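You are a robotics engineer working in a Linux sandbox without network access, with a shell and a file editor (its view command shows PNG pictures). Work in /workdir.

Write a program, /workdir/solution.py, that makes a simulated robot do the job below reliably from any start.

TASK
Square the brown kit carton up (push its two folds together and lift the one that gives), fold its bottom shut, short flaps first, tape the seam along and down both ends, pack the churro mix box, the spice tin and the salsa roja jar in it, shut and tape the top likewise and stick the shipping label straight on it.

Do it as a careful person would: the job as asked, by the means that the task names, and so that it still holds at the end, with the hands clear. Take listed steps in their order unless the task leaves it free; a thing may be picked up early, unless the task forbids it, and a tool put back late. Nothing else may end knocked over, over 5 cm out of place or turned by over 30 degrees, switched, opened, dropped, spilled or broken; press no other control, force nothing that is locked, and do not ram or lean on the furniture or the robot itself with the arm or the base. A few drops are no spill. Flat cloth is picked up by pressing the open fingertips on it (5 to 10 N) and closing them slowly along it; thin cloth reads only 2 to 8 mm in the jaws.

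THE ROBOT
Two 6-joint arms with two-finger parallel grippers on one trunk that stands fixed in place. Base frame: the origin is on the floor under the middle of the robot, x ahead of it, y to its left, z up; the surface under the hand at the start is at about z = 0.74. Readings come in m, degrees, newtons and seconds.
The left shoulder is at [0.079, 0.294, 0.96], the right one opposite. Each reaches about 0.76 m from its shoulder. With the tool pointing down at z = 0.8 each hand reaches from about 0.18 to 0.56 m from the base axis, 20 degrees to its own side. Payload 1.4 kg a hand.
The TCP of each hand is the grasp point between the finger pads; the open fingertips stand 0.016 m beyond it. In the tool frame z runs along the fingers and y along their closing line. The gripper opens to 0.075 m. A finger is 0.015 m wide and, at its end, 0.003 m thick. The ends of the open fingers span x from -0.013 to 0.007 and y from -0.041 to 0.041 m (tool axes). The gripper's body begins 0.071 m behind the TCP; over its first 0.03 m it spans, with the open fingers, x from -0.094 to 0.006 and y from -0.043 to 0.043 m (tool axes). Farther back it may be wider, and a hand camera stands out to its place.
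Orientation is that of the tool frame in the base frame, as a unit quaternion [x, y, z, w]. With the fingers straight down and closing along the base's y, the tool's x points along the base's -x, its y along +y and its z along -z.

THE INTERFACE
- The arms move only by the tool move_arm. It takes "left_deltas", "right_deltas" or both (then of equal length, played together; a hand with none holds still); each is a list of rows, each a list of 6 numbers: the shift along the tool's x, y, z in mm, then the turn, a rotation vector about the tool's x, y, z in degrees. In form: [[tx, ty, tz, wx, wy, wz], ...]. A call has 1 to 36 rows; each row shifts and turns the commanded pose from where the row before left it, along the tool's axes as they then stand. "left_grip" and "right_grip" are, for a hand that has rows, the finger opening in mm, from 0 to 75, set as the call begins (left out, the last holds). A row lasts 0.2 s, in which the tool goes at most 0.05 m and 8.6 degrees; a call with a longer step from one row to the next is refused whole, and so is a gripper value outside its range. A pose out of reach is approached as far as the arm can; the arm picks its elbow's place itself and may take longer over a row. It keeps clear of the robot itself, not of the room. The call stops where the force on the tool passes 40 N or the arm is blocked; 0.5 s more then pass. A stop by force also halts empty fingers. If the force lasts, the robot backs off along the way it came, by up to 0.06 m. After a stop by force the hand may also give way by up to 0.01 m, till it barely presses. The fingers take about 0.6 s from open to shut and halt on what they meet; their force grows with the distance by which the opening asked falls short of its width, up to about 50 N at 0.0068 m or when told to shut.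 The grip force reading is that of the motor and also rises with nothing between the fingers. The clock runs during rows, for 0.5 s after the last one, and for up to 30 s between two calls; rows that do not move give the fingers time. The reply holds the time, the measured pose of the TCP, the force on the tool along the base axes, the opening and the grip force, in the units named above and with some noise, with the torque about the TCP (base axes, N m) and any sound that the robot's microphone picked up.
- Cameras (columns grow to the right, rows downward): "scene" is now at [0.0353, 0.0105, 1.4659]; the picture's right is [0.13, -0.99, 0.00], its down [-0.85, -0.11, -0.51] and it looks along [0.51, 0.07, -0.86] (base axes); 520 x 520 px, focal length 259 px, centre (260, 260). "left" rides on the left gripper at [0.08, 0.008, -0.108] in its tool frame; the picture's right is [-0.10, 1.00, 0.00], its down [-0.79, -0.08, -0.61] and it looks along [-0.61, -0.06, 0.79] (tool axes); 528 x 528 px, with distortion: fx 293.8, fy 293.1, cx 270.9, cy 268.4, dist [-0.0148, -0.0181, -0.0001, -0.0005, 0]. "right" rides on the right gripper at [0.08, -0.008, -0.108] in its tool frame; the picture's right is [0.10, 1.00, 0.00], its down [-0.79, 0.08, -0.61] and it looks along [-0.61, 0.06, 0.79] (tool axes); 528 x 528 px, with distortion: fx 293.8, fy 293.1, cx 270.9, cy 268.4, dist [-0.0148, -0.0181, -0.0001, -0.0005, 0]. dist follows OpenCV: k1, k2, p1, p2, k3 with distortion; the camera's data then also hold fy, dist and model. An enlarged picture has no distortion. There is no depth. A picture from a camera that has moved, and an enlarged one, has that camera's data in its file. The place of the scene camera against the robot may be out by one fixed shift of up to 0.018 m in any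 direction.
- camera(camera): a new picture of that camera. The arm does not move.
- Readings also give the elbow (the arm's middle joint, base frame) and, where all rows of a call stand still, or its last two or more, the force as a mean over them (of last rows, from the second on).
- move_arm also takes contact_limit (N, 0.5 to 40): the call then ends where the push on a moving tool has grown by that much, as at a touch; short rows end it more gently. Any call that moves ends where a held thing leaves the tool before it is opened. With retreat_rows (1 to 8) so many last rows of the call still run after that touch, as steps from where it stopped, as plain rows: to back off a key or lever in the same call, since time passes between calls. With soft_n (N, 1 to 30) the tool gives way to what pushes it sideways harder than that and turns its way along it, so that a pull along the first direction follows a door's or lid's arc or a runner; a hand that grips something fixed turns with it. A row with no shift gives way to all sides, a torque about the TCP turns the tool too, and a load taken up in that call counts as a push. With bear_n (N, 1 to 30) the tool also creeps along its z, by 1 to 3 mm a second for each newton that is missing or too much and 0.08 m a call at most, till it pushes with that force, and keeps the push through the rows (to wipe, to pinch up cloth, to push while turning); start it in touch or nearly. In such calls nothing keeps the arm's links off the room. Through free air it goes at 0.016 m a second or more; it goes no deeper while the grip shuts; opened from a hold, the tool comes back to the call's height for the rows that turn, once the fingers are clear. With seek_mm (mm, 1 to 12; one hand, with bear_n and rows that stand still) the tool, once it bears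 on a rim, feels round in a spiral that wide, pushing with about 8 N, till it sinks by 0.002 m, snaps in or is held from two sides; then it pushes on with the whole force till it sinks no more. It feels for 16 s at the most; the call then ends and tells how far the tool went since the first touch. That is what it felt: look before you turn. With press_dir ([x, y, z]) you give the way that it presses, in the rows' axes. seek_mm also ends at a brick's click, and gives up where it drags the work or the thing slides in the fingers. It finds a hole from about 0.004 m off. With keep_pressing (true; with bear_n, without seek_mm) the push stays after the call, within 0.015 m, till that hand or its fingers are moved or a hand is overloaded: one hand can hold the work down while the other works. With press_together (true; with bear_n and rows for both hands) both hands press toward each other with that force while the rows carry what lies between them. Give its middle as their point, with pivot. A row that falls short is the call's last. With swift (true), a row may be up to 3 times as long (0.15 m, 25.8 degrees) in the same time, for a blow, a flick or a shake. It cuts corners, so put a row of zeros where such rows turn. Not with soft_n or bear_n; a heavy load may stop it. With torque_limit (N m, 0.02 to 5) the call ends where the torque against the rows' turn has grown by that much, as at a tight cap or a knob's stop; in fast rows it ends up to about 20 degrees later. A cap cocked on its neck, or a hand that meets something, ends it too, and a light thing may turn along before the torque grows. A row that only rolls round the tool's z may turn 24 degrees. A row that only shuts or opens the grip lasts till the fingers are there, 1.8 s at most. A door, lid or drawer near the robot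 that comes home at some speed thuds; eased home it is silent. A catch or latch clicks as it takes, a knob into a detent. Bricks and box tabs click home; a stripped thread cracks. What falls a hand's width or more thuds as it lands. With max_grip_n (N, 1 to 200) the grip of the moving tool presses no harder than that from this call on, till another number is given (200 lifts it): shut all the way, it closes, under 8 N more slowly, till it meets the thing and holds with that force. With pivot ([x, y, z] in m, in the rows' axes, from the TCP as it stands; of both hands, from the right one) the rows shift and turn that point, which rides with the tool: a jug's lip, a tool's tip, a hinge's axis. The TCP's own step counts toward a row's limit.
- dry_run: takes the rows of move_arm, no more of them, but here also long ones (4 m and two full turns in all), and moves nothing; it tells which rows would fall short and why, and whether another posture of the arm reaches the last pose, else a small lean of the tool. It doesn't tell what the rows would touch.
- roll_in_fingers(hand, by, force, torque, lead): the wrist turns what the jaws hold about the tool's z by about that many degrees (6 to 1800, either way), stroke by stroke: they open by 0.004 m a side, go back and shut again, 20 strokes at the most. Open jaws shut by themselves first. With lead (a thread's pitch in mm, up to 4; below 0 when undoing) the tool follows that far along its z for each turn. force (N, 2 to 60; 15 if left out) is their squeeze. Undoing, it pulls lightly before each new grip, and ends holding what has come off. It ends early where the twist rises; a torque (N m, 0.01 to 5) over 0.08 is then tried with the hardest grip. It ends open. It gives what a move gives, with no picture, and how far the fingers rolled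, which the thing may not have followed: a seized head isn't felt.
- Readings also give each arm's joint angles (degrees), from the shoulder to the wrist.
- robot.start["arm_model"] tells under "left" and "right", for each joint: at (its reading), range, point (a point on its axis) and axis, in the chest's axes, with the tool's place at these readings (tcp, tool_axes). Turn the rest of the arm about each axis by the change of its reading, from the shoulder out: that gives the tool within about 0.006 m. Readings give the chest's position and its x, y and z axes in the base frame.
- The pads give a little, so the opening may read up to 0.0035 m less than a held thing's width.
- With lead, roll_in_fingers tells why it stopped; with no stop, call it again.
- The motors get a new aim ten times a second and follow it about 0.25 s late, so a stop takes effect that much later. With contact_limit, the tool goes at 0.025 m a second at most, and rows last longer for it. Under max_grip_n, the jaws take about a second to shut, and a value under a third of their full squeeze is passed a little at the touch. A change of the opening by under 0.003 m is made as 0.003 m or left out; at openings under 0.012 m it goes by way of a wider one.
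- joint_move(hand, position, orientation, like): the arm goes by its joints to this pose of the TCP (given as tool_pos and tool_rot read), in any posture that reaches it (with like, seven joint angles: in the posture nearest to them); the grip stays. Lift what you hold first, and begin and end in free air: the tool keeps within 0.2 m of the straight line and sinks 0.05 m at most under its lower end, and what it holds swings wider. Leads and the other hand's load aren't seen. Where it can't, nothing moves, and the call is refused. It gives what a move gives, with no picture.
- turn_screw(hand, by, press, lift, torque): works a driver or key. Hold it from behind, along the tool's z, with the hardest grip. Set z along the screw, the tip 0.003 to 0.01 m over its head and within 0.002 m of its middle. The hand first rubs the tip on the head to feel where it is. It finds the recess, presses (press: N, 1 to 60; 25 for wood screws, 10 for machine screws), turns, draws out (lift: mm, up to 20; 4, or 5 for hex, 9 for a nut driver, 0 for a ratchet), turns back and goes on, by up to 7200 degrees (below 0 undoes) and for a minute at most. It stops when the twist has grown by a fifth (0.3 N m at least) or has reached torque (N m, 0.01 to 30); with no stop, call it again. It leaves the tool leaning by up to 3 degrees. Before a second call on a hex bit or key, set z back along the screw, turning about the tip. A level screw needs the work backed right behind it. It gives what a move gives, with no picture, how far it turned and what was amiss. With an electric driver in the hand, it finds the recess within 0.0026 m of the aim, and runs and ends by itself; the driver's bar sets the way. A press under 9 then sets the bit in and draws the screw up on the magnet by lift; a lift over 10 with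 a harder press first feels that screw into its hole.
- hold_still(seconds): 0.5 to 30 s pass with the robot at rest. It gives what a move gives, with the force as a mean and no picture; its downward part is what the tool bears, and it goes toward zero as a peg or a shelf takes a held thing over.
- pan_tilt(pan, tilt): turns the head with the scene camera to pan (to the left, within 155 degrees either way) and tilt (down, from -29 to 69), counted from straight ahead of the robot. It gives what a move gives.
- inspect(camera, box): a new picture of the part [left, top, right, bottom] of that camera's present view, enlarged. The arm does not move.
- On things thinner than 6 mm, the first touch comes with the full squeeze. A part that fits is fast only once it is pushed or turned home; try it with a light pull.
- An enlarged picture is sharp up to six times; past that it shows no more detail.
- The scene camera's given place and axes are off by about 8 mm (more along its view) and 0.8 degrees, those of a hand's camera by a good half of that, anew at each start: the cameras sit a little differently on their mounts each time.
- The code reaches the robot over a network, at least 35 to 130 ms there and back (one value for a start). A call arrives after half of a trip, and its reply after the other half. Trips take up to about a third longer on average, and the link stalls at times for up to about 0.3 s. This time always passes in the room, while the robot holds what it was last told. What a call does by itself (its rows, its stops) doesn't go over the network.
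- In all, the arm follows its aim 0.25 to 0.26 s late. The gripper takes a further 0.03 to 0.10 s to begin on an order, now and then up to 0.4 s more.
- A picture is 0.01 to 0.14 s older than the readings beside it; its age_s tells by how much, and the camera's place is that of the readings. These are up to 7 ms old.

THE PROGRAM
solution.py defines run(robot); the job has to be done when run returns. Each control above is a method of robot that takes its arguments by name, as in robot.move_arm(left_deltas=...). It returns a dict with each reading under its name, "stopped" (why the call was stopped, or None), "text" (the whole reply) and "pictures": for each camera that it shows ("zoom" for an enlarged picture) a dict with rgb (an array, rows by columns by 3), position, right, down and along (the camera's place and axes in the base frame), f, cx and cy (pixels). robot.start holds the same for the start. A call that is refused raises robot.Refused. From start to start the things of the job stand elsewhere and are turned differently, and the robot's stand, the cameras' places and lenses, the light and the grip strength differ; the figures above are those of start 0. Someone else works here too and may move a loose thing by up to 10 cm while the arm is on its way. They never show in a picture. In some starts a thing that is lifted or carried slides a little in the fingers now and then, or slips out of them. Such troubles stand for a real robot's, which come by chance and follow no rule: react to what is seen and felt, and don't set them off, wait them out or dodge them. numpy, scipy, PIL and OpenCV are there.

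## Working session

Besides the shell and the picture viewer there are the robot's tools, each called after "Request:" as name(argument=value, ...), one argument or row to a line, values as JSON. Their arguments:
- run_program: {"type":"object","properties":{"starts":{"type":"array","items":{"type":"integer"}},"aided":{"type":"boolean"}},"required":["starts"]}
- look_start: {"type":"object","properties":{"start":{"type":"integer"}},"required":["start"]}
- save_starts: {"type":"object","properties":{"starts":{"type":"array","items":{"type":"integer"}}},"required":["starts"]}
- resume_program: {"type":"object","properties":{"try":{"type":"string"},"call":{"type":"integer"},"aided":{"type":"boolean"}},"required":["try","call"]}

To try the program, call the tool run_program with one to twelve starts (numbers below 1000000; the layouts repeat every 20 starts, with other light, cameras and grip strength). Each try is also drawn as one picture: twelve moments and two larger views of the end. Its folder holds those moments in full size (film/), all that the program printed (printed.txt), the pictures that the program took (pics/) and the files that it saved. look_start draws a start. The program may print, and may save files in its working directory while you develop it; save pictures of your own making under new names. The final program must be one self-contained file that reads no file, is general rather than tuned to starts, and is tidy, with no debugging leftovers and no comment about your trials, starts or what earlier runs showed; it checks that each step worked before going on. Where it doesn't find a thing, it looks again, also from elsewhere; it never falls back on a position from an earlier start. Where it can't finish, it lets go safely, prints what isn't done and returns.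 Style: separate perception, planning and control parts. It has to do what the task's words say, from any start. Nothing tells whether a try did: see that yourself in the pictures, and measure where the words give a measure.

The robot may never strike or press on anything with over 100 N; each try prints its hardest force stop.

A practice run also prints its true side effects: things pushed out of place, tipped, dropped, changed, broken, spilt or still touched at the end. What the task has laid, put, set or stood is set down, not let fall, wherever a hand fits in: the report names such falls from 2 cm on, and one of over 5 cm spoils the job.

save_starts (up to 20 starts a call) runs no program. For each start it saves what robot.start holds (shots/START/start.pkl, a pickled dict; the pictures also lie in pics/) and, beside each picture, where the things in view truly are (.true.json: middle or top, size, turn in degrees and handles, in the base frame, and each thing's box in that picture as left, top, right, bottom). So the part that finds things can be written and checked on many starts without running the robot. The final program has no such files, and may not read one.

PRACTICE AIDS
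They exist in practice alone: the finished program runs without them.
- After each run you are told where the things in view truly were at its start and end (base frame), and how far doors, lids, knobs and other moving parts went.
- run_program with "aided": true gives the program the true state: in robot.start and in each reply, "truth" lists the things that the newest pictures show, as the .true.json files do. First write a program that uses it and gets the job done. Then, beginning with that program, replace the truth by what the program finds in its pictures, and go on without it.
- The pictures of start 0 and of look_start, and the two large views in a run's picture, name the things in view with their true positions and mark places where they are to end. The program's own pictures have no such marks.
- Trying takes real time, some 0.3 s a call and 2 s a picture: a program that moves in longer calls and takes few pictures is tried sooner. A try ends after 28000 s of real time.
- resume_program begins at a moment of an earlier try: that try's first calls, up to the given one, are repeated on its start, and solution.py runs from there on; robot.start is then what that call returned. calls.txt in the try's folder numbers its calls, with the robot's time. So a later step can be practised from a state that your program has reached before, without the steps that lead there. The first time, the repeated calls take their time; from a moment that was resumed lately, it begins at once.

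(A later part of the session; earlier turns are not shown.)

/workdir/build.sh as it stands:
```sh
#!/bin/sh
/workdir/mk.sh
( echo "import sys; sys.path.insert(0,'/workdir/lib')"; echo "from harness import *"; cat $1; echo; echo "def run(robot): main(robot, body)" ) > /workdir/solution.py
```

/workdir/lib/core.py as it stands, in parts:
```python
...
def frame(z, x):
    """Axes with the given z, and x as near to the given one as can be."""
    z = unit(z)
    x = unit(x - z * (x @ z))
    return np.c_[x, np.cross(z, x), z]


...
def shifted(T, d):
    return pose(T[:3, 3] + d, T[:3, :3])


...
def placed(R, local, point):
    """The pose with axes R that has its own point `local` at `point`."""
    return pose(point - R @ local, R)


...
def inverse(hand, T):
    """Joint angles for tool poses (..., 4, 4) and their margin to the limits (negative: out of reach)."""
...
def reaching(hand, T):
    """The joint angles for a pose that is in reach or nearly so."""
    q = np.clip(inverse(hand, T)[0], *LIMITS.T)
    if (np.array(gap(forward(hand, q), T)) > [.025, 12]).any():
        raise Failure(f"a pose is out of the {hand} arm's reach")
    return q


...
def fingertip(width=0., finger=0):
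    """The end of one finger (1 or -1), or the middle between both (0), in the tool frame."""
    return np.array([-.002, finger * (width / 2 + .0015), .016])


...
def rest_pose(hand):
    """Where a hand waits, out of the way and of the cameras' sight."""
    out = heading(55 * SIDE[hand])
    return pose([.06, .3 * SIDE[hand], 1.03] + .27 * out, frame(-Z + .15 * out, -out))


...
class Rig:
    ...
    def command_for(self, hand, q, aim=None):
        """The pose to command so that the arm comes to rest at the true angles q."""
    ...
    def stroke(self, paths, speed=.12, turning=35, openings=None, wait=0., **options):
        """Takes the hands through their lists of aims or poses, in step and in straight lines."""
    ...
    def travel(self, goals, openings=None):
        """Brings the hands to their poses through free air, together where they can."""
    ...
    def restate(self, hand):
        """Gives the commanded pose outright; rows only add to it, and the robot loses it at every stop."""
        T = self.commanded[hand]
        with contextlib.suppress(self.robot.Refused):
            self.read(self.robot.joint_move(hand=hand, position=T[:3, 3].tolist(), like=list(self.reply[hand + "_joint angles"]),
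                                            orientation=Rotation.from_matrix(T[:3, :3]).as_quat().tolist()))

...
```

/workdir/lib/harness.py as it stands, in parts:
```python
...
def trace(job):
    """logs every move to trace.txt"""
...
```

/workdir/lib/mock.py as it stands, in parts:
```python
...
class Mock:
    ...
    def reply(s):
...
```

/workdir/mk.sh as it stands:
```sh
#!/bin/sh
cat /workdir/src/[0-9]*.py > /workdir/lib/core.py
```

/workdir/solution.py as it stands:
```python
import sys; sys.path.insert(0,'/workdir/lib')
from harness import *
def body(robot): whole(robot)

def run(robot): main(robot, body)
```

```bash
cd /workdir; cat dev/m7.py; python dev/m7.py 2>&1 | tail -30; cat runs/050*/log.txt | cut -c1-200 | head -60
```

```text
import sys;sys.path.insert(0,'lib')
from core import *
np.set_printoptions(precision=1,suppress=True,linewidth=200)
S=Room().without()
def show(tag,T,F):
    q=inverse(LEFT,T)[0];g=give(LEFT,q,fingertip(),F);d,a=gap(forward(LEFT,q),forward(LEFT,q+g));q2,m=inverse(LEFT,forward(LEFT,q+g))
    print(tag,'q',q,'give',g,'%.0fmm %.0f'%(d*1e3,a),'margin %.0f'%m,'ik',np.abs(q2-q-g).max().round(1))
for lean in (25,45):
    R=rot(Z,-45)@rot(Y,-lean)@frame(-Z,-X);T=placed(R,fingertip(),np.array([.32,-.039,.748]))
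    for F in (19,23): show(f'exp {lean} {F}',T,-F*Z)
for place in [(.42,-.165,-82),(.405,-.17,-84),(.44,-.165,-80)]:
    c=Carton(place,ON_FLAPS,short=90);(grip,poses,pushes,sp),s=plan_long_flaps(c,S)
    for T,F in zip(sp,(10,11,13,19)): show(f'spread {F}',T,-F*Z)
    show('hold',plan_taping(c.but(long=90),S)[0],-16*Z)
exp 25 19 q [ 53.3  36.2 111.5   7.6  93.5   7.5] give [ 0.   5.5  3.4  7.6 -0.6 -0. ] 94mm 17 margin 60 ik 0.0
exp 25 23 q [ 53.3  36.2 111.5   7.6  93.5   7.5] give [ 0.   6.7  4.1  9.2 -0.7 -0. ] 113mm 20 margin 59 ik 0.0
exp 45 19 q [ 54.8  32.3 134.1 -30.9  96.9   6.9] give [ 0.   5.5  3.6 16.3 -1.3 -0. ] 136mm 25 margin 37 ik 0.0
exp 45 23 q [ 54.8  32.3 134.1 -30.9  96.9   6.9] give [ 0.   6.7  4.4 19.7 -1.6 -0. ] 163mm 31 margin 37 ik 0.0
spread 10 q [46.8 39.8 64.5 46.5 79.1 10.5] give [ 0.   3.6  2.4  5.   2.1 -0.6] 60mm 11 margin 37 ik 0.0
spread 11 q [ 50.6  37.5  68.   44.7  80.9 -31.2] give [0.  4.  2.7 6.1 0.4 0.4] 69mm 13 margin 37 ik 0.0
spread 13 q [ 48.3  41.   61.5  48.1  79.8 -33.2] give [0.  4.9 3.2 7.1 0.6 0.4] 82mm 15 margin 33 ik 0.0
spread 19 q [ 45.9  47.3  50.3  57.4  72.9 -32.3] give [0.  7.1 4.4 8.2 3.2 0. ] 106mm 20 margin 22 ik 0.0
hold q [53.7 27.5 91.7 16.1 95.7 36.3] give [ 0.   6.   4.6 14.4  0.4 -1.4] 135mm 25 margin 57 ik 0.0
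spread 10 q [48.1 38.6 66.5 45.8 78.7  9.9] give [ 0.   3.6  2.4  4.9  2.1 -0.6] 60mm 11 margin 37 ik 0.0
spread 11 q [ 51.9  36.3  70.   44.1  80.6 -31.8] give [0.  4.  2.7 6.1 0.4 0.4] 68mm 13 margin 38 ik 0.0
spread 13 q [ 49.6  39.7  63.7  47.4  79.5 -33.8] give [0.  4.8 3.2 7.1 0.7 0.4] 81mm 15 margin 34 ik 0.0
spread 19 q [ 47.2  45.8  52.9  56.5  72.6 -32.9] give [0.  7.  4.4 8.2 3.2 0. ] 105mm 20 margin 23 ik 0.0
hold q [55.4 26.4 93.3 15.7 97.  37.6] give [ 0.   5.9  4.6 14.4  0.2 -1.4] 134mm 25 margin 58 ik 0.0
spread 10 q [43.5 26.2 98.7  4.2 75.3 20.9] give [ 0.   3.7  2.9  9.5  2.2 -1. ] 89mm 16 margin 73 ik 0.0
spread 11 q [ 47.1  25.1  98.7   5.5  77.1 -20.4] give [ 0.   4.1  3.2 10.9  1.1  0.4] 100mm 18 margin 72 ik 0.0
spread 13 q [ 44.4  26.8  95.4   7.6  75.  -22.2] give [ 0.   4.9  3.8 12.7  1.5  0.4] 118mm 22 margin 68 ik 0.0
spread 19 q [ 42.3  29.8  89.7  13.9  69.1 -18.7] give [ 0.   7.2  5.4 16.7  3.9 -0. ] 157mm 30 margin 57 ik 0.0
hold q [ 54.9  30.4  87.   27.1  83.2 -99. ] give [ 0.   6.1  4.6 14.3 -1.5  2.3] 138mm 25 margin 21 ik 0.0
[0 0s] [ 0.32  -0.099  0.742]
[1 0s] every row is in reach
[3 5s] above off 3 mm 0.6 deg lag [3 1 1] F [1 -1 0] w0
[4 6s] joint_move off 2 mm 0.2 deg lag [2 1 -0] F [-2 2 1] w0
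[4 6s] clock: 5.6
left_tool_pos: [0.3123, -0.0335, 0.8018]
left_tool_rot: [0.374, 0.901, -0.084, 0.201]
left_contact_force: [-2.1, 1.8, 0.8]
left_moment: [-0.05, -0.01, 0.01]
left_gripper_width: 0.0
left_gra
[6 9s] lean 25 F 10 off 54 mm 8.6 deg lag [2 1 -6] F [-2 0 14] w0
[7 11s] lean 25 F 13 off 68 mm 11.1 deg lag [2 1 -6] F [-1 -0 15] w0
[8 13s] lean 25 F 16 off 81 mm 13.4 deg lag [3 0 -5] F [-1 -0 20] w0
[9 14s] lean 25 F 19 off 94 mm 15.8 deg lag [4 -1 -4] F [-1 -0 22] w0
[10 16s] lean 25 F 23 off 109 mm 18.7 deg lag [6 -3 -2] F [-1 0 26] w0
[11 18s] up off 4 mm 0.3 deg lag [3 -1 2] F [-1 0 -2] w0
[12 19s] joint_move off 1 mm 0.2 deg lag [1 -0 1] F [-2 4 1] w0
[12 19s] clock: 18.9
left_tool_pos: [0.3128, -0.0328, 0.8011]
left_tool_rot: [0.375, 0.902, -0.083, 0.199]
left_contact_force: [-2.0, 4.3, 0.6]
left_moment: [-0.03, -0.03, -0.05]
left_gripper_width: 0.0
left_g
[13 21s] 11 off 58 mm 9.3 deg lag [1 -1 -6] F [-1 2 16] w0
[14 22s] open 13 off 67 mm 10.7 deg lag [4 1 -5] F [-0 -1 17] w42
[15 23s] 19 off 92 mm 15.7 deg lag [6 -1 -3] F [-1 1 24] w42
[16 25s] up off 2 mm 0.1 deg lag [-0 -2 1] F [-0 -1 -2] w42
[17 26s] joint_move off 2 mm 0.2 deg lag [0 -1 1] F [-0 0 -0] w42
[17 26s] clock: 25.6
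left_tool_pos: [0.3135, -0.0319, 0.8004]
left_tool_rot: [0.374, 0.902, -0.082, 0.199]
left_contact_force: [-0.5, 0.5, -0.1]
left_moment: [0.01, 0.0, -0.01]
left_gripper_width: 0.0424
left_
[18 27s] above off 1 mm 0.6 deg lag [-0 -1 1] F [1 -2 -1] w0
[19 28s] joint_move off 1 mm 0.6 deg lag [-0 -1 1] F [0 -0 0] w0
[19 28s] clock: 27.6
left_tool_pos: [0.3111, -0.0295, 0.797]
left_tool_rot: [0.352, 0.856, -0.145, 0.35]
left_contact_force: [0.1, -0.5, 0.0]
left_moment: [-0.01, 0.02, 0.0]
left_gripper_width: 0.0
left_grasp_
[21 31s] lean 45 F 10 off 82 mm 14.8 deg lag [-3 6 -8] F [-1 0 12] w0
[22 33s] lean 45 F 13 off 103 mm 18.4 deg lag [-3 6 -8] F [-1 1 14] w0
[23 34s] lean 45 F 16 off 121 mm 22.2 deg lag [-1 4 -6] F [-2 0 19] w0
[24 36s] lean 45 F 19 off 140 mm 25.8 deg lag [0 3 -4] F [-1 1 22] w0
  !stopped move_arm stopped in row 3 (left hand): the arm was blocked (hand on something outside); the commanded pose is now the measured one
[25 38s] stopped off 0 mm 0.0 deg lag [0 0 0] F [-1 1 3] w0
[26 39s] up off 16 mm 3.2 deg lag [7 -8 14] F [2 -2 -3] w0
[27 40s] joint_move off 1 mm 0.3 deg lag [1 0 1] F [0 -0 -3] w0
[27 40s] clock: 39.6
left_tool_pos: [0.3103, -0.0301, 0.7966]
left_tool_rot: [0.354, 0.854, -0.147, 0.351]
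left_contact_force: [0.5, -0.3, -2.9]
left_moment: [-0.05, -0.02, -0.02]
left_gripper_width: 0.0
```

```bash
cd /workdir; sed -n '/^def plan_overbending/,$p' src/54_carton.py
```

```text
def plan_overbending(carton, solids):
    """Each hand bends its creased short flap far past level with its shut fingers, which may lie along it at last."""
    steps = [(0, .058), (30, .058), (58, .056), (85, .052), (108, .052), (128, .055), (152, .058)]
    boards = [sheets(carton.but(short=max(angle, CREASED)).faces()) for angle, _ in steps[:-2]]
    boards += 2 * [sheets(carton.faces()[[0, 2, 5, 9]])]
    styles = np.array(list(itertools.product(range(0, 24, 4), (-20, -10, 0, 10, 20), (-20, -10, 0, 10, 20))))
    strokes, scores, pushes = {}, {}, {}
    for hand in HANDS:
        axes = np.array([carton.lid[:3, :3] @ rot(X, roll) @ rot(Y, -SIDE[hand] * lean) @ frame(-Z, heading(yaw - 90))
                         for lean, yaw, roll in styles])
        strokes[hand], pushes[hand], off, _ = against_flap(carton, hand, steps, axes[:, None], -.025)
        merits = touching(hand, strokes[hand], boards, solids)
        scores[hand] = graded(merits, np.abs(styles - [8, 0, 0]) @ [.01, .005, .008] + 60 * np.maximum(off[:, -1] - .004, 0))
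    poses, score = pick_pair(strokes, scores, dict.fromkeys(HANDS, hand_balls(0)), .02)
    return (poses, pushes), score


ALONG_SEAM = {LEFT: -.055, RIGHT: .015}  # where each hand works on the long flaps
PLOUGHING = [(0, .06), (18, .056), (36, .054), (54, .055), (72, .056), (90, .053)]
GRIPPING_GAP, HOLDING_GAP = .06, .042  # of the left fingers round the near flap, and on both flaps


def ploughs(carton, hand, axes):
    """Strokes, with the poses to come from, in which the shut fingers' side bears steeply on a long flap's edge; and their pushes."""
    strokes, _, _, pushes = against_flap(carton, "back" if hand == LEFT else "front", PLOUGHING, axes, ALONG_SEAM[hand])
    return approached(strokes, -.025 * pushes[:, :1]), pushes


def plan_long_flaps(carton, solids):
    """The right hand ploughs the far flap down while the left grips the near one, and pins it while the left ploughs the near one
    down, twists on the spot and spreads its fingers over both."""
    R, count = carton.lid[:3, :3], len(PLOUGHING)

    def boards(far, near):
        return sheets(carton.but(short=90, long=np.minimum([far, near], 90)).faces())

    def awkward(pushes):
        return np.abs(np.degrees(np.arcsin(-pushes[:, :3, 2])) - 50).max(1) / 30

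    pins = attitudes(cone(unit([-.5, .1, -1]), (0, 12, 24)), range(0, 360, 20))
    axes = np.concatenate([R @ np.array([rot(X, roll * share) for share in (1, 1, 1, .7, .35, 0)]) @ pins[:, None] for roll in (0, 15, 30)])
    right, pushes = ploughs(carton, RIGHT, axes)
    usable = awkward(pushes) < .8
    right, pushes = right[usable], pushes[usable]
    merits = touching(RIGHT, right[:, [*range(count + 1), count - 1]],
                      [boards(angle + 25, 0) for angle, _ in PLOUGHING] + [boards(0, 0), boards(90, 25) + boards(90, 45) + boards(90, 65)], solids)
    scores = {RIGHT: graded(merits, awkward(pushes) + 1 + right[:, count - 1, 2, 2])}

    styles = np.array(list(itertools.product((20, 30, 40, 50), (-10, 0, 10, 20), (-60, -90), (0, 10, 20))))
    leans = np.array([rot(Y, -lean) @ frame(-Z, -X) for lean in styles[:, 0]])
    holds = np.array([rot(Z, yaw) for yaw in styles[:, 1]]) @ leans

    def twisted(share, least=0):
        return np.array([R @ rot(X, max(roll * share, least)) @ hold @ rot(Z, twist * share) for hold, (_, _, twist, roll) in zip(holds, styles)])[:, None]

    left, pushes = ploughs(carton, LEFT, twisted(1))
    grip, normal = on_flap(carton, "back", 0, .048, ALONG_SEAM[LEFT])
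    spot = on_flap(carton, "back", *PLOUGHING[-1], ALONG_SEAM[LEFT])[0][None]
    left = np.concatenate([left, at_tips(twisted(.5, 8), spot), at_tips(twisted(0, 8), spot),
                           *(at_tips(twisted(0, roll), spot, fingertip(HOLDING_GAP, -1)) for roll in (8, 0)),
                           approached(at_tips(R @ leans[:, None], grip[None] + BOARD / 2 * normal, 0 * Z), .055 * Z)], 1)
    merits = touching(LEFT, left, [boards(90, angle + 25) for angle, _ in PLOUGHING], solids)
    scores[LEFT] = graded(merits, awkward(pushes) + np.abs(styles[:, :2] - [25, 0]) @ [.01, .005])
    steps = {LEFT: [-2] * (count + 1) + [*range(count + 5)], RIGHT: [*range(count + 1)] + [count - 1] * (count + 5)}
    poses, score = pick_pair({LEFT: left[:, steps[LEFT]], RIGHT: right[:, steps[RIGHT]]}, scores,
                             {LEFT: hand_balls(HOLDING_GAP), RIGHT: hand_balls(0)}, .02)
    if poses is None:
        return None, score
    strokes = {LEFT: poses[LEFT][count + 1:-4], RIGHT: poses[RIGHT][:count + 1]}
    pushes = {hand: ploughs(carton, hand, strokes[hand][None, :count, :3, :3])[1][0] for hand in HANDS}
    return (poses[LEFT][0], strokes, pushes, poses[LEFT][-4:]), score


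def gun_pose(roller, way, elevation):
    """The upright gun with its roller at a point; at elevation 0 the handle leads along the way."""
    u = -(way * cos(elevation) + Z * sin(elevation))
    v = Z * cos(elevation) - way * sin(elevation)
    return placed(np.c_[u, v, np.cross(u, v)], ROLLER, roller)


BEND = np.pi / 2 * ROLLER_RADIUS  # the roller's way round an edge
TAIL = END + BEND + .052  # where the tape begins and ends
FIRST_WALL, LAST_WALL = 112, 2  # the gun's elevation on the right and on the left wall
TAPING_GRASP = gun_grasp(1, -2)


def on_seam(carton, along, elevation, off=0.):
    """The gun with its roller on the tape's way, counted from the middle toward the left end, and the way to press."""
    past = abs(along) - END
    angle = 90 * np.clip(past / BEND, 0, 1)
    normal = -np.sign(along) * sin(angle) * X + cos(angle) * Z
    touch = np.array([-np.clip(along, -END, END), 0, BOARD - max(past - BEND, 0)])
    roller = apply(carton.lid, touch + (ROLLER_RADIUS + off) * normal)
    return gun_pose(roller, -carton.lid[:3, 0], elevation), -carton.lid[:3, :3] @ normal


def plan_taping(carton, solids):
    """The left hand's hold on the top while the roller is on the left wall."""
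    poses = np.array([on_seam(carton, *step)[0] @ TAPING_GRASP for step in ((END + BEND, LAST_WALL, .012), (TAIL, LAST_WALL))])
    balls = np.vstack([hand_balls(gripped_width(GUN)), thing_balls(GUN, inv(TAPING_GRASP))])
    axes = attitudes(cone(-Z, (0, 12, 24, 36, 45)))
    spots = np.array(list(itertools.product((-.03, 0, .03), (-.04, 0, .04), [BOARD])))
    holds = np.concatenate([at_tips(axes[:, None], apply(carton.lid, [spot])) for spot in spots])
    merits = touching(LEFT, approached(holds, .03 * Z), [sheets(carton.but(short=90, long=90).faces())], solids)
    middles, radii = arm_balls(RIGHT, inverse(RIGHT, poses)[0], balls)
    usable = merits > 0
    room = apart(arm_balls(LEFT, inverse(LEFT, holds[usable, 0])[0], hand_balls(0)), (middles.reshape(-1, 3), np.tile(radii, 2)))
    merits[usable] = np.minimum(merits[usable], room / .03 - .4)
    dislikes = (1 + holds[:, 0, 2, 2]) + np.repeat(2 * spots[:, 0] + .06 + 2 * np.abs(spots[:, 1]), len(axes))
    return pick(holds[:, 0], merits, dislikes)
```

```bash
cd /workdir; cat runs/050*/log.txt | cut -c1-200 | tail -22 | grep '^\[\|stopped'; W=220 ./tt 051 1 176 184;  W=220 ./tt 051 0 160 169; W=220 ./tt 051 0 264 271; W=220 ./tt 051 3 150 170 | grep -n slf | tail -5
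```

```text
[27 40s] joint_move off 1 mm 0.3 deg lag [1 0 1] F [0 -0 -3] w0
[27 40s] clock: 39.6
[28 42s] 11 off 86 mm 15.4 deg lag [-0 4 -7] F [-4 2 17] w0
[29 43s] open 13 off 101 mm 18.4 deg lag [2 7 -7] F [-3 2 18] w42
[30 44s] 19 off 138 mm 25.4 deg lag [5 5 -4] F [-2 2 22] w42
[31 46s] up off 2 mm 0.4 deg lag [-1 -2 1] F [2 -3 -2] w42
[32 47s] joint_move off 1 mm 0.2 deg lag [-0 -1 1] F [-0 -1 -1] w42
[32 47s] clock: 46.8
[33 50s] rest off 3 mm 0.5 deg lag [-2 1 2] F [2 2 0] w42
[33 50s] end
176 slf/fold L lag[-4 1 -9] F[1 -2 4] w0 R lag[2 -11 -8] F[-1 3 15] w0 | [345 -173 866] -84 90 c87 [19 93 90 91]  
177 slf/fold L lag[-4 -3 -8] F[-1 -7 2] w0 R lag[2 -9 -8] F[-0 4 16] w0 | [346 -173 866] -84 90 c87 [31 93 90 91]  
178 slf/fold L lag[-1 -10 -5] F[-2 -7 4] w0 R lag[2 -8 -8] F[-1 4 16] w0 | [348 -172 866] -84 90 c87 [48 93 90 91]  
179 slf/fold L lag[0 -4 -3] F[1 -4 5] w0 R lag[3 -7 -8] F[-0 8 17] w0 | [349 -172 866] -84 90 c87 [51 93 90 91]  
180 slf/fold L lag[-0 2 0] F[-3 -6 3] w0 R lag[2 -9 -8] F[-0 2 17] w0 | [347 -173 866] -84 90 c87 [69 93 90 91]  
181 slf/fold L lag[0 5 5] F[-1 -1 6] w0 R lag[3 -10 -8] F[-1 0 16] w0 | [345 -173 866] -84 90 c87 [80 93 90 91]  
182 seal/slf L lag[2 0 1] F[-1 -0 10] w0 R lag[3 -9 -8] F[-0 0 16] w0 | [344 -173 866] -84 90 c87 [90 93 90 91]  
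183 seal/slf L lag[0 0 0] F[0 -1 2] w42 | [347 -173 866] -84 90 c89 [78 93 86 89]  ROW 3 (left hand): the arm was blocked (hand on something outside)
184 let_go/back_off L lag[-3 -2 -3] F[-0 -0 1] w42 R lag[0 0 -0] F[-1 0 3] w0 | [347 -173 866] -84 90 c89 [80 93 86 89]  
160 seal/slf L lag[1 0 2] F[-0 0 2] w0 | [333 -177 866] -86 90 c88 [0 93 90 91]  
161 slf/fold L lag[0 -0 1] F[-1 -2 1] w0 R lag[1 -12 -5] F[-1 -2 17] w0 | [333 -177 866] -86 90 c88 [0 93 90 91]  
162 slf/fold L lag[-5 2 -9] F[-0 -4 6] w0 R lag[1 -13 -6] F[0 5 18] w0 | [335 -177 866] -86 90 c88 [16 93 90 91]  
163 slf/fold L lag[-4 -1 -7] F[2 -3 3] w0 R lag[1 -13 -6] F[1 3 17] w0 | [336 -177 866] -86 90 c88 [31 93 90 91]  
164 slf/fold L lag[0 -9 -3] F[-3 -7 4] w0 R lag[1 -9 -6] F[-1 4 17] w0 | [339 -177 866] -86 90 c88 [42 93 90 91]  
165 slf/fold L lag[0 -8 -6] F[-2 -9 4] w0 R lag[1 -8 -6] F[0 5 17] w0 | [340 -177 866] -86 90 c88 [48 93 90 91]  
166 slf/fold L lag[0 2 1] F[-2 -2 4] w0 R lag[1 -11 -6] F[-1 3 19] w0 | [338 -177 866] -86 90 c88 [68 93 90 91]  
167 slf/fold L lag[0 7 5] F[-4 -4 4] w0 R lag[1 -12 -6] F[-1 1 19] w0 | [335 -177 866] -86 90 c88 [80 93 90 91]  
168 seal/slf L lag[0 0 0] F[-0 0 2] w0 R lag[0 0 0] F[-0 0 2] w0 | [335 -177 866] -86 90 c91 [77 93 86 90]  ROW 12 (left hand): the arm was blocked (hand on something outside)
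169 let_go/back_off L lag[-2 -1 -2] F[1 -1 1] w0 R lag[0 -0 -0] F[-1 -0 2] w0 | [335 -177 866] -86 90 c91 [79 93 86 90]  
264 wrapd/bear R lag[-2 -1 -1] F[3 -1 1] w22 | [318 -175 866] -83 90 c88 [90 93 90 92]  
265 wrapd/bear R lag[-0 0 1] F[-0 1 2] w22 | [318 -175 866] -83 90 c88 [90 93 90 92]  
266 wrapd/bear R lag[-9 1 -42] F[6 -2 -2] w22 | [316 -186 866] -83 90 c88 [90 93 90 92] heard: snap 
267 wrapd/glide R lag[2 1 6] F[7 -3 -1] w22 | [316 -186 866] -83 90 c88 [90 93 90 92]  
268 tape/travel/grip L lag[-2 1 -2] F[1 -0 0] w0 | [316 -186 866] -83 90 c88 [90 93 90 92]  
269 seal/tape/travel L lag[4 -1 2] F[6 2 2] w0 | [316 -186 866] -83 90 c88 [90 93 90 92]  
270 seal/tape L lag[0 0 0] F[1 1 -0] w0 | [316 -186 866] -83 90 c88 [90 93 90 92]  ROW 8 (left hand): the arm was blocked (hand on something outside)
271 let_go/back_off L lag[-4 -2 -4] F[-1 -1 -1] w0 R lag[-2 1 11] F[1 -1 -7] w22 | [316 -186 866] -83 90 c88 [90 93 90 92]  
17:166 slf/fold L lag[-3 -7 -5] F[-4 -7 3] w0 R lag[3 -10 -10] F[0 3 15] w0 | [353 -165 866] -84 90 c87 [48 92 90 92]  
18:167 slf/fold L lag[-2 -8 -7] F[-3 -6 5] w0 R lag[2 -10 -10] F[-1 2 15] w0 | [353 -165 866] -84 90 c87 [69 92 90 92]  
19:168 slf/fold L lag[4 -4 7] F[-1 -3 6] w0 R lag[3 -9 -10] F[-0 4 16] w0 | [353 -165 866] -84 90 c87 [71 92 90 92]  
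20:169 seal/slf L lag[-1 0 -1] F[0 1 11] w0 R lag[3 -8 -10] F[-1 -1 16] w0 | [353 -165 866] -84 90 c87 [90 92 90 92]  
21:170 seal/slf L lag[-4 -2 -3] F[-2 -3 14] w42 | [353 -165 866] -84 90 c87 [90 92 90 92]  
```

```bash
cd /workdir; cat > dev/z2.py <<'EOF'
def body(robot):
    b=Job(robot);rig=b.rig;trace(b)
    c=np.array(tr('brown kit carton')[0]);say(c)
    rig.travel({h:rest_pose(h) for h in HANDS},dict.fromkeys(HANDS,0))
    P=c+[0,.06,.006]
    def info(tag):
        d,a=gap(rig.commanded[LEFT],rig.read_poses[LEFT]);say(tag,'off %.0f mm %.1f deg'%(d*1e3,a),'F',n0(rig.reply['left_contact_force']))
    send=Rig.send
    def spy(r,commands,*a,**k):
        spy.offs=[round(1e3*gap(T,r.read_poses[LEFT])[0]) for T in commands.get(LEFT,[])];send(r,commands,*a,**k)
    Rig.send=spy
    def trial(tag,lean,*steps):
        R=rot(Z,-45)@rot(Y,-lean)@frame(-Z,-X);T=placed(R,fingertip(),P)
        rig.stroke({LEFT:[shifted(T,.02*Z)]},speed=.2);rig.restate(LEFT);rig.stroke({LEFT:[T]})
        try:
            for F,kw in steps:
                kw=dict(kw);tw=kw.pop('tw',0)
                rig.stroke({LEFT:[Aim(placed(R@rot(Z,tw),fingertip(),P),-F*Z)]},**kw);o=spy.offs;info(f'  {tag} F{F} {o}')
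        except Stopped as e: say(tag,'BLOCKED',str(e)[:20],spy.offs)
        rig.stroke({LEFT:[shifted(T,.02*Z)]},speed=.24)
    R=rot(Z,-45)@rot(Y,-45)@frame(-Z,-X);rig.travel({LEFT:shifted(placed(R,fingertip(),P),.04*Z)})
    trial('ramp12',45,(16,{}))
    trial('ramp24',45,(16,dict(speed=.24)))
    trial('ramp04',45,(16,dict(speed=.04)))
    trial('ramp24+still',45,(16,dict(speed=.24,wait=1.)))
    trial('two-step',45,(8,dict(speed=.24)),(16,dict(speed=.24)))
    trial('11-19 slow',45,(11,dict(speed=.24)),(17,dict(speed=.04)))
    trial('twist',45,(12,dict(speed=.24)),(12,dict(tw=-60)))
    trial('lean25',25,(19,{}),(19,dict(tw=-60)))
    trial('lean25slow',25,(11,dict(speed=.24)),(24,dict(speed=.04)))
EOF
./build.sh dev/z2.py
```

```text
(no output)
```

Request:
run_program(
  starts=[1],
  aided=true,
)

```text
start 1: the program ran to its end; ended at 71 s after 53 calls; force stops 0; side effects: none; picture: runs/052_start1/film.png
truly, at the start (base frame, m): brown kit carton middle [0.501, -0.141, 0.742], turned -88.0 degrees; churro mix box middle [0.502, 0.069, 0.759], turned 76.0 degrees; brown kit carton inside top [0.456, -0.143, 0.818], turned -88.0 degrees; spice tin middle [0.408, 0.051, 0.756], turned -102.0 degrees; salsa roja jar middle [0.453, 0.182, 0.76], turned 157.0 degrees; shipping label middle [0.615, 0.09, 0.815], turned -77.0 degrees; brown kit carton left bottom flap middle [0.415, -0.11, 0.748], turned to 0.0 degrees (shut 90.0, open 0.0); brown kit carton front bottom flap middle [0.412, -0.145, 0.742], turned to 0.0 degrees (shut 90.0, open 0.0); brown kit carton back bottom flap middle [0.418, -0.295, 0.751], turned to 0.0 degrees (shut 90.0, open 0.0); brown kit carton left wall middle [0.5, -0.106, 0.748], turned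 to 2.0 degrees (shut 90.0, open 0.0); brown kit carton back wall middle [0.507, -0.291, 0.751], turned to 178.0 degrees (shut 90.0, open 0.0); brown kit carton left top flap middle [0.584, -0.103, 0.748], turned to 0.0 degrees (shut 90.0, open 0.0); brown kit carton front top flap middle [0.59, -0.138, 0.742], turned to 0.0 degrees (shut 90.0, open 0.0); brown kit carton back top flap middle [0.596, -0.287, 0.751], turned to 0.0 degrees (shut 90.0, open 0.0); folded teal t-shirt middle [0.526, 0.688, 0.791], turned -90.0 degrees; folded teal t-shirt middle [0.528, 0.695, 0.771], turned -89.0 degrees
truly, at the end (base frame, m): brown kit carton middle [0.51, -0.152, 0.742], turned -90.0 degrees; churro mix box middle [0.502, 0.069, 0.759], turned 76.0 degrees; brown kit carton inside top [0.466, -0.153, 0.818], turned -90.0 degrees; spice tin middle [0.408, 0.051, 0.756], turned -102.0 degrees; salsa roja jar middle [0.453, 0.182, 0.76], turned 157.0 degrees; shipping label middle [0.615, 0.09, 0.815], turned -77.0 degrees; brown kit carton left wall middle [0.51, -0.117, 0.748], turned to 2.0 degrees (shut 90.0, open 0.0); brown kit carton left bottom flap middle [0.425, -0.118, 0.748], turned to 0.0 degrees (shut 90.0, open 0.0); brown kit carton left top flap middle [0.595, -0.117, 0.748], turned to 0.0 degrees (shut 90.0, open 0.0); brown kit carton front bottom flap middle [0.422, -0.153, 0.742], turned to 0.0 degrees (shut 90.0, open 0.0); brown kit carton front top flap middle [0.599, -0.152, 0.742], turned to 0.0 degrees (shut 90.0, open 0.0); label feeder middle [0.641, 0.096, 0.777], turned -77.0 degrees; brown kit carton back wall middle [0.512, -0.302, 0.751], turned to 178.0 degrees (shut 90.0, open 0.0); brown kit carton back bottom flap middle [0.423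, -0.303, 0.751], turned to 0.0 degrees (shut 90.0, open 0.0); brown kit carton back top flap middle [0.6, -0.302, 0.751], turned to 0.0 degrees (shut 90.0, open 0.0); brown kit carton right bottom flap middle [0.427, -0.338, 0.744], turned to -0.0 degrees (shut 90.0, open 0.0)
truly, parts that move: brown kit carton left bottom flap turns from 90 (shut) to 0 (open) degrees: 0 at the start, 0 to 0 on the way, 0 at the end; brown kit carton front bottom flap turns from 90 (shut) to 0 (open) degrees: 0 at the start, 0 to 0 on the way, 0 at the end; brown kit carton back bottom flap turns from 90 (shut) to 0 (open) degrees: 0 at the start, 0 to 0 on the way, 0 at the end; brown kit carton left wall turns from 90 (shut) to 0 (open) degrees: 2 at the start, 2 to 2.1 on the way, 2 at the end; brown kit carton back wall turns from 90 (shut) to 0 (open) degrees: 178 at the start, 178 to 178 on the way, 178 at the end; brown kit carton left top flap turns from 90 (shut) to 0 (open) degrees: 0 at the start, 0 to 0 on the way, 0 at the end; brown kit carton front top flap turns from 90 (shut) to 0 (open) degrees: 0 at the start, 0 to 0 on the way, 0 at the end; brown kit carton back top flap turns from 90 (shut) to 0 (open) degrees: 0 at the start, 0 to 0 on the way, 0 at the end
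```

```bash
cd /workdir; grep -v '!stopped' runs/052_start1/log.txt | cut -c1-220
```

```text
[0 0s] [ 0.501 -0.141  0.742]
[7 11s] ramp12 BLOCKED stopped in row 6 (le [38, 63, 87, 112, 136, 138]
[12 17s] ramp24 BLOCKED stopped in row 5 (le [38, 63, 87, 112, 138]
[17 25s] ramp04 BLOCKED stopped in row 16 (l [22, 32, 41, 51, 60, 69, 78, 88, 97, 106, 115, 124, 133, 137, 138, 138]
[22 31s] ramp24+still BLOCKED stopped in row 10 (l [37, 63, 87, 111, 137, 137, 137, 137, 137, 137]
[27 36s]   two-step F8 [50, 87] off 85 mm 13.2 deg F [2 -0 9]
[28 37s] two-step BLOCKED stopped in row 2 (le [121, 135]
[33 42s]   11-19 slow F11 [47, 81, 114] off 109 mm 17.4 deg F [-1 1 14]
[34 44s] 11-19 slow BLOCKED stopped in row 3 (le [127, 132, 133]
[39 49s]   twist F12 [50, 87, 123] off 117 mm 18.4 deg F [-3 4 14]
[40 52s] twist BLOCKED stopped in row 9 (le [117, 116, 116, 117, 117, 117, 118, 118, 119]
[45 59s]   lean25 F19 [29, 51, 72, 93, 114, 132] off 125 mm 18.9 deg F [-1 -1 20]
[46 61s]   lean25 F19 [125, 125, 125, 125, 125, 125, 125, 125, 125] off 122 mm 18.0 deg F [1 -1 19]
[51 68s]   lean25slow F11 [45, 82] off 79 mm 11.7 deg F [4 -4 12]
[52 70s]   lean25slow F24 [91, 103, 115, 127, 129, 130, 130] off 126 mm 18.8 deg F [1 -1 20]
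[53 71s] end
```

```bash
cd /workdir; awk '{printf "%s:%s(%.1f) ", $1,$4,$2-p; p=$2}' runs/052_start1/calls.txt; echo; awk '{printf "%s:%s(%.1f) ", $1,$4,$2-p; p=$2}' runs/050*/calls.txt; echo; ls -d runs/050*; cut -c1-150 runs/052_start1/trace.txt | sed -n '1,60p' | cut -d' ' -f1,4-12 | paste - - - | column -t | cut -c1-230
```

```text
1:move_arm(1.4) 2:move_arm(1.9) 3:move_arm(3.0) 4:move_arm(0.9) 5:joint_move(0.9) 6:move_arm(0.8) 7:move_arm(2.3) 8:move_arm(0.9) 9:move_arm(0.9) 10:joint_move(0.8) 11:move_arm(0.9) 12:move_arm(2.1) 13:move_arm(0.9) 14:move_arm(0.8) 15:joint_move(0.9) 16:move_arm(0.8) 17:move_arm(4.4) 18:move_arm(0.9) 19:move_arm(0.8) 20:joint_move(0.9) 21:move_arm(0.8) 22:move_arm(3.2) 23:move_arm(0.9) 24:move_arm(0.9) 25:joint_move(0.8) 26:move_arm(0.9) 27:move_arm(1.0) 28:move_arm(1.6) 29:move_arm(0.8) 30:move_arm(0.9) 31:joint_move(0.8) 32:move_arm(0.9) 33:move_arm(1.2) 34:move_arm(1.8) 35:move_arm(0.9) 36:move_arm(0.8) 37:joint_move(0.9) 38:move_arm(0.8) 39:move_arm(1.5) 40:move_arm(2.9) 41:move_arm(2.5) 42:move_arm(1.2) 43:joint_move(0.9) 44:move_arm(0.9) 45:move_arm(1.8) 46:move_arm(2.5) 47:move_arm(2.7) 48:move_arm(0.9) 49:joint_move(0.8) 50:move_arm(0.9) 51:move_arm(1.0) 52:move_arm(2.1) 53:move_arm(1.7) 
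1:dry_run(0.1) 2:move_arm(2.0) 3:move_arm(2.6) 4:joint_move(0.9) 5:move_arm(1.0) 6:move_arm(2.2) 7:move_arm(2.0) 8:move_arm(1.9) 9:move_arm(1.8) 10:move_arm(1.8) 11:move_arm(1.8) 12:joint_move(0.8) 13:move_arm(1.7) 14:move_arm(1.3) 15:move_arm(1.1) 16:move_arm(1.8) 17:joint_move(0.8) 18:move_arm(1.2) 19:joint_move(0.8) 20:move_arm(1.0) 21:move_arm(2.2) 22:move_arm(1.8) 23:move_arm(1.8) 24:move_arm(1.9) 25:move_arm(1.5) 26:move_arm(1.0) 27:joint_move(0.8) 28:move_arm(1.9) 29:move_arm(1.4) 30:move_arm(1.0) 31:move_arm(2.1) 32:joint_move(0.8) 33:move_arm(2.7) 
runs/050_start10bash: column: command not found
```

View /workdir/runs/052_start1/film.png

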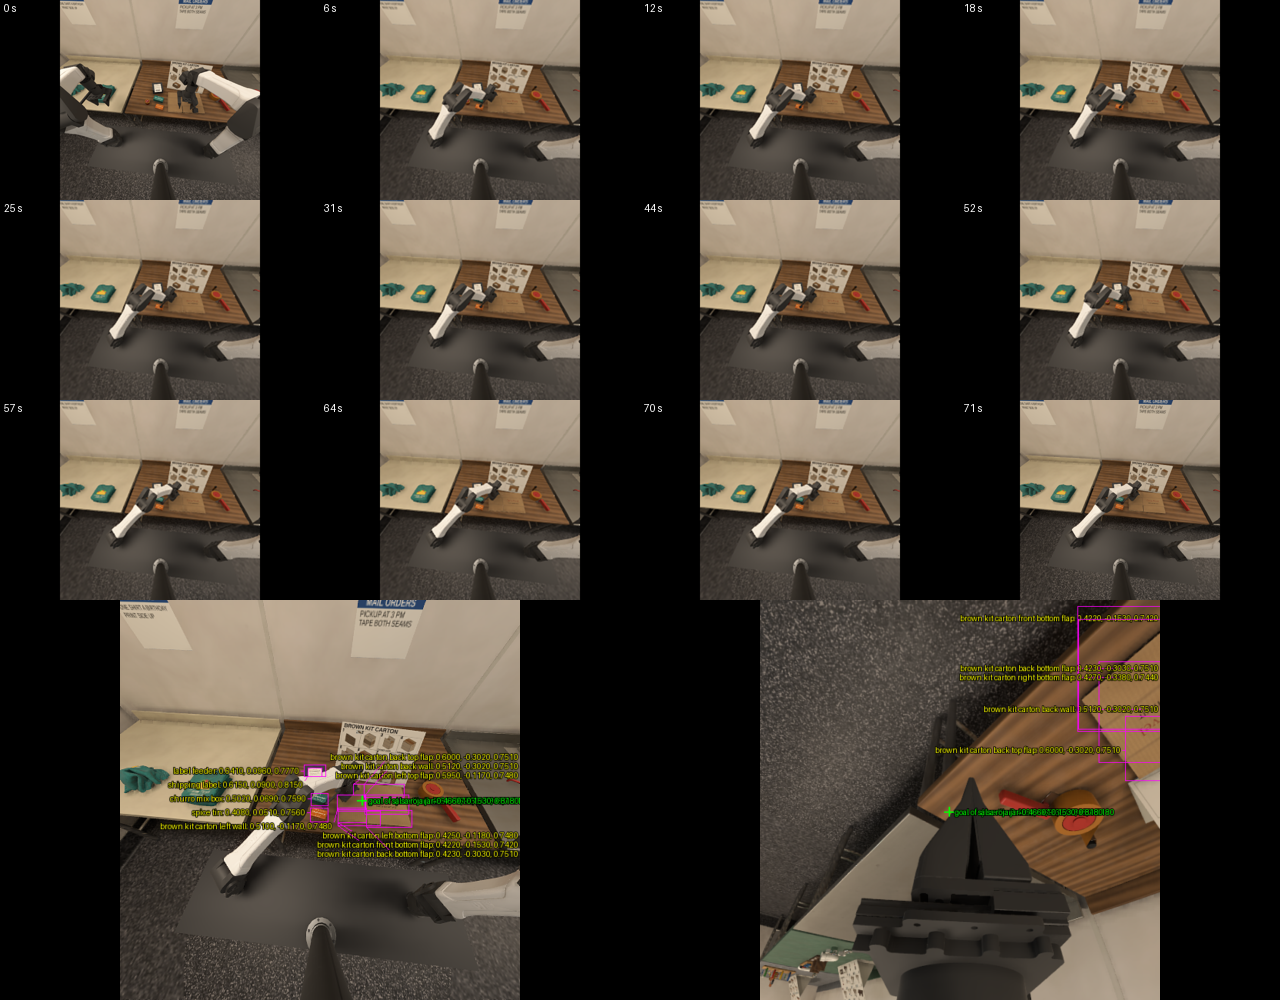

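```bash
cd /workdir; cat > dev/z3.py <<'EOF'
def body(robot):
    import core
    core.OVERREACH[:]=[.3,60]
    b=Job(robot);rig=b.rig;trace(b)
    c=np.array(tr('brown kit carton')[0]);say(c)
    rig.travel({h:rest_pose(h) for h in HANDS},dict.fromkeys(HANDS,0))
    def trial(lean,P,F0,az=-45):
        R=rot(Z,az)@rot(Y,-lean)@frame(-Z,-X);T=placed(R,fingertip(),P)
        try:
            rig.stroke({LEFT:[shifted(T,.02*Z)]},speed=.2);rig.restate(LEFT);rig.stroke({LEFT:[T]})
        except Failure as e: return say('no',lean,e)
        last=''
        for F in np.arange(F0,36,1.5):
            before=rig.read_poses[LEFT];q0=rig.readings[LEFT]
            try:
                A=Aim(T,-F*Z);C=rig.command_for(LEFT,reaching(LEFT,T),A);rig.stroke({LEFT:[A]},speed=.24)
            except Stopped as e:
                d,a=gap(C,before);say('lean',lean,'q',n0(q0),'\n   OK',last,'\n   BLOCKED',str(e)[:18],'F %.1f off %.0f %.1f'%(F,d*1e3,a),'dq',(inverse(LEFT,C)[0]-q0).round(1),'v',n0((C-before)[:3,3]*1e3));break
            d,a=gap(C,rig.read_poses[LEFT]);last='F %.1f off %.0f %.1f'%(F,d*1e3,a)+f" dq {(inverse(LEFT,C)[0]-rig.readings[LEFT]).round(1)} v {n0((C-rig.read_poses[LEFT])[:3,3]*1e3)} read {n0(rig.reply['left_contact_force'])}"
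        rig.stroke({LEFT:[shifted(T,.02*Z)]},speed=.24)
    P=c+[0,.06,.006];N=c+[-.1,.08,.006]
    R=rot(Z,-45)@rot(Y,-45)@frame(-Z,-X);rig.travel({LEFT:shifted(placed(R,fingertip(),P),.04*Z)})
    trial(45,P,10);trial(35,P,11);trial(25,P,17);trial(15,P,20);trial(15,N,22);trial(30,N,16);trial(45,N,12)
EOF
./build.sh dev/z3.py
```

```text
(no output)
```

Request:
run_program(
  starts=[1],
  aided=true,
)

```text
start 1: the program ran to its end; ended at 78 s after 75 calls; force stops 0; side effects: tk carton left bottom is still touched; picture: runs/053_start1/film.png
truly, at the start (base frame, m): brown kit carton middle [0.501, -0.141, 0.742], turned -88.0 degrees; churro mix box middle [0.502, 0.069, 0.759], turned 76.0 degrees; brown kit carton inside top [0.456, -0.143, 0.818], turned -88.0 degrees; spice tin middle [0.408, 0.051, 0.756], turned -102.0 degrees; salsa roja jar middle [0.453, 0.182, 0.76], turned 157.0 degrees; shipping label middle [0.615, 0.09, 0.815], turned -77.0 degrees; brown kit carton left bottom flap middle [0.415, -0.11, 0.748], turned to 0.0 degrees (shut 90.0, open 0.0); brown kit carton front bottom flap middle [0.412, -0.145, 0.742], turned to 0.0 degrees (shut 90.0, open 0.0); brown kit carton back bottom flap middle [0.418, -0.295, 0.751], turned to 0.0 degrees (shut 90.0, open 0.0); brown kit carton left wall middle [0.5, -0.106, 0.748], turned to 2.0 degrees (shut 90.0, open 0.0); brown kit carton back wall middle [0.507, -0.291, 0.751], turned to 178.0 degrees (shut 90.0, open 0.0); brown kit carton left top flap middle [0.584, -0.103, 0.748], turned to 0.0 degrees (shut 90.0, open 0.0); brown kit carton front top flap middle [0.59, -0.138, 0.742], turned to 0.0 degrees (shut 90.0, open 0.0); brown kit carton back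 top flap middle [0.596, -0.287, 0.751], turned to 0.0 degrees (shut 90.0, open 0.0); folded teal t-shirt middle [0.526, 0.688, 0.791], turned -90.0 degrees; folded teal t-shirt middle [0.528, 0.695, 0.771], turned -89.0 degrees
truly, at the end (base frame, m): brown kit carton middle [0.507, -0.146, 0.742], turned -88.0 degrees; churro mix box middle [0.502, 0.069, 0.759], turned 76.0 degrees; brown kit carton inside top [0.463, -0.148, 0.819], turned -88.0 degrees; spice tin middle [0.408, 0.051, 0.756], turned -102.0 degrees; salsa roja jar middle [0.453, 0.182, 0.76], turned 157.0 degrees; shipping label middle [0.615, 0.09, 0.815], turned -77.0 degrees; brown kit carton left bottom flap middle [0.421, -0.114, 0.748], turned to 0.4 degrees (shut 90.0, open 0.0); brown kit carton front bottom flap middle [0.419, -0.149, 0.742], turned to -0.0 degrees (shut 90.0, open 0.0); brown kit carton left wall middle [0.506, -0.111, 0.748], turned to 2.0 degrees (shut 90.0, open 0.0); brown kit carton left top flap middle [0.591, -0.108, 0.748], turned to 0.0 degrees (shut 90.0, open 0.0); brown kit carton front top flap middle [0.596, -0.143, 0.742], turned to 0.0 degrees (shut 90.0, open 0.0); brown kit carton back bottom flap middle [0.423, -0.299, 0.751], turned to 0.0 degrees (shut 90.0, open 0.0); brown kit carton back wall middle [0.512, -0.296, 0.751], turned to 178.0 degrees (shut 90.0, open 0.0); label feeder middle [0.641, 0.096, 0.777], turned -77.0 degrees; brown kit carton right bottom flap middle [0.428, -0.334, 0.744], turned to -0.0 degrees (shut 90.0, open 0.0); brown kit carton back top flap middle [0.601, -0.293, 0.751], turned to 0.0 degrees (shut 90.0, open 0.0)
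truly, parts that move: brown kit carton left bottom flap turns from 90 (shut) to 0 (open) degrees: 0 at the start, 0 to 0.5 on the way, 0.4 at the end; brown kit carton front bottom flap turns from 90 (shut) to 0 (open) degrees: 0 at the start, -0.1 to 0 on the way, -0 at the end; brown kit carton back bottom flap turns from 90 (shut) to 0 (open) degrees: 0 at the start, 0 to 0 on the way, 0 at the end; brown kit carton left wall turns from 90 (shut) to 0 (open) degrees: 2 at the start, 2 to 2.1 on the way, 2 at the end; brown kit carton back wall turns from 90 (shut) to 0 (open) degrees: 178 at the start, 178 to 178 on the way, 178 at the end; brown kit carton left top flap turns from 90 (shut) to 0 (open) degrees: 0 at the start, 0 to 0 on the way, 0 at the end; brown kit carton front top flap turns from 90 (shut) to 0 (open) degrees: 0 at the start, 0 to 0 on the way, 0 at the end; brown kit carton back top flap turns from 90 (shut) to 0 (open) degrees: 0 at the start, 0 to 0 on the way, 0 at the end
```

```bash
cd /workdir; grep -v '!stopped' runs/053_start1/log.txt | cut -c1-220
```

```text
[0 0s] [ 0.501 -0.141  0.742]
[9 12s] lean 45 q [40 53 88 -7 86 -3] 
   OK F 11.5 off 113 17.9 dq [-0.   5.5  2.8  9.6  0.9 -0.2] v [-58 53 -81] read [-3 1 14] 
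   BLOCKED stopped in row 1 ( F 13.0 off 126 20.1 dq [-0.   6.1  3.2 10.9  1.  -0.2] v [-66 60 -89]
[18 21s] lean 35 q [40 58 72 15 87 -4] 
   OK F 15.5 off 127 19.8 dq [-0.1  6.9  3.8  9.2  0.3  0.1] v [-68 60 -89] read [0 -1 18] 
   BLOCKED stopped in row 1 ( F 17.0 off 139 21.8 dq [-0.1  7.5  4.1 10.1  0.4  0.1] v [-76 66 -95]
[27 30s] lean 25 q [41 69 47 40 88 -4] 
   OK F 21.5 off 142 21.5 dq [-0.1  8.6  5.3  7.6  0.2  0. ] v [-75 66 -100] read [2 -2 22] 
   BLOCKED stopped in row 1 ( F 23.0 off 151 23.0 dq [-0.1  9.2  5.6  8.2  0.2  0. ] v [-81 71 -106]
[54 57s] lean 15 q [47 57 71 38 90 2] 
   OK F 31.0 off 130 19.4 dq [-0.3 10.   5.3  4.1  0.2  0. ] v [-63 72 -88] read [-0 -1 28] 
   BLOCKED stopped in row 1 ( F 32.5 off 137 20.4 dq [-0.3 10.5  5.6  4.3  0.2  0. ] v [-67 76 -91]
[66 69s] lean 30 q [47 45 97 9 91 2] 
   OK F 25.0 off 150 25.6 dq [-0.1  8.6  5.1 11.9  0.2  0. ] v [-84 92 -83] read [0 -2 25] 
   BLOCKED stopped in row 1 ( F 26.5 off 158 27.2 dq [-0.1  9.1  5.4 12.7  0.2  0. ] v [-90 98 -86]
[74 78s] lean 45 q [47 40 116 -21 91 2] 
   OK F 15.0 off 125 21.6 dq [-0.1  5.8  3.5 12.3 -0.1 -0.2] v [-66 72 -78] read [-2 0 17] 
   BLOCKED stopped in row 1 ( F 16.5 off 137 23.7 dq [-0.1  6.3  3.8 13.6 -0.1 -0.2] v [-73 80 -83]
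[75 78s] end
```

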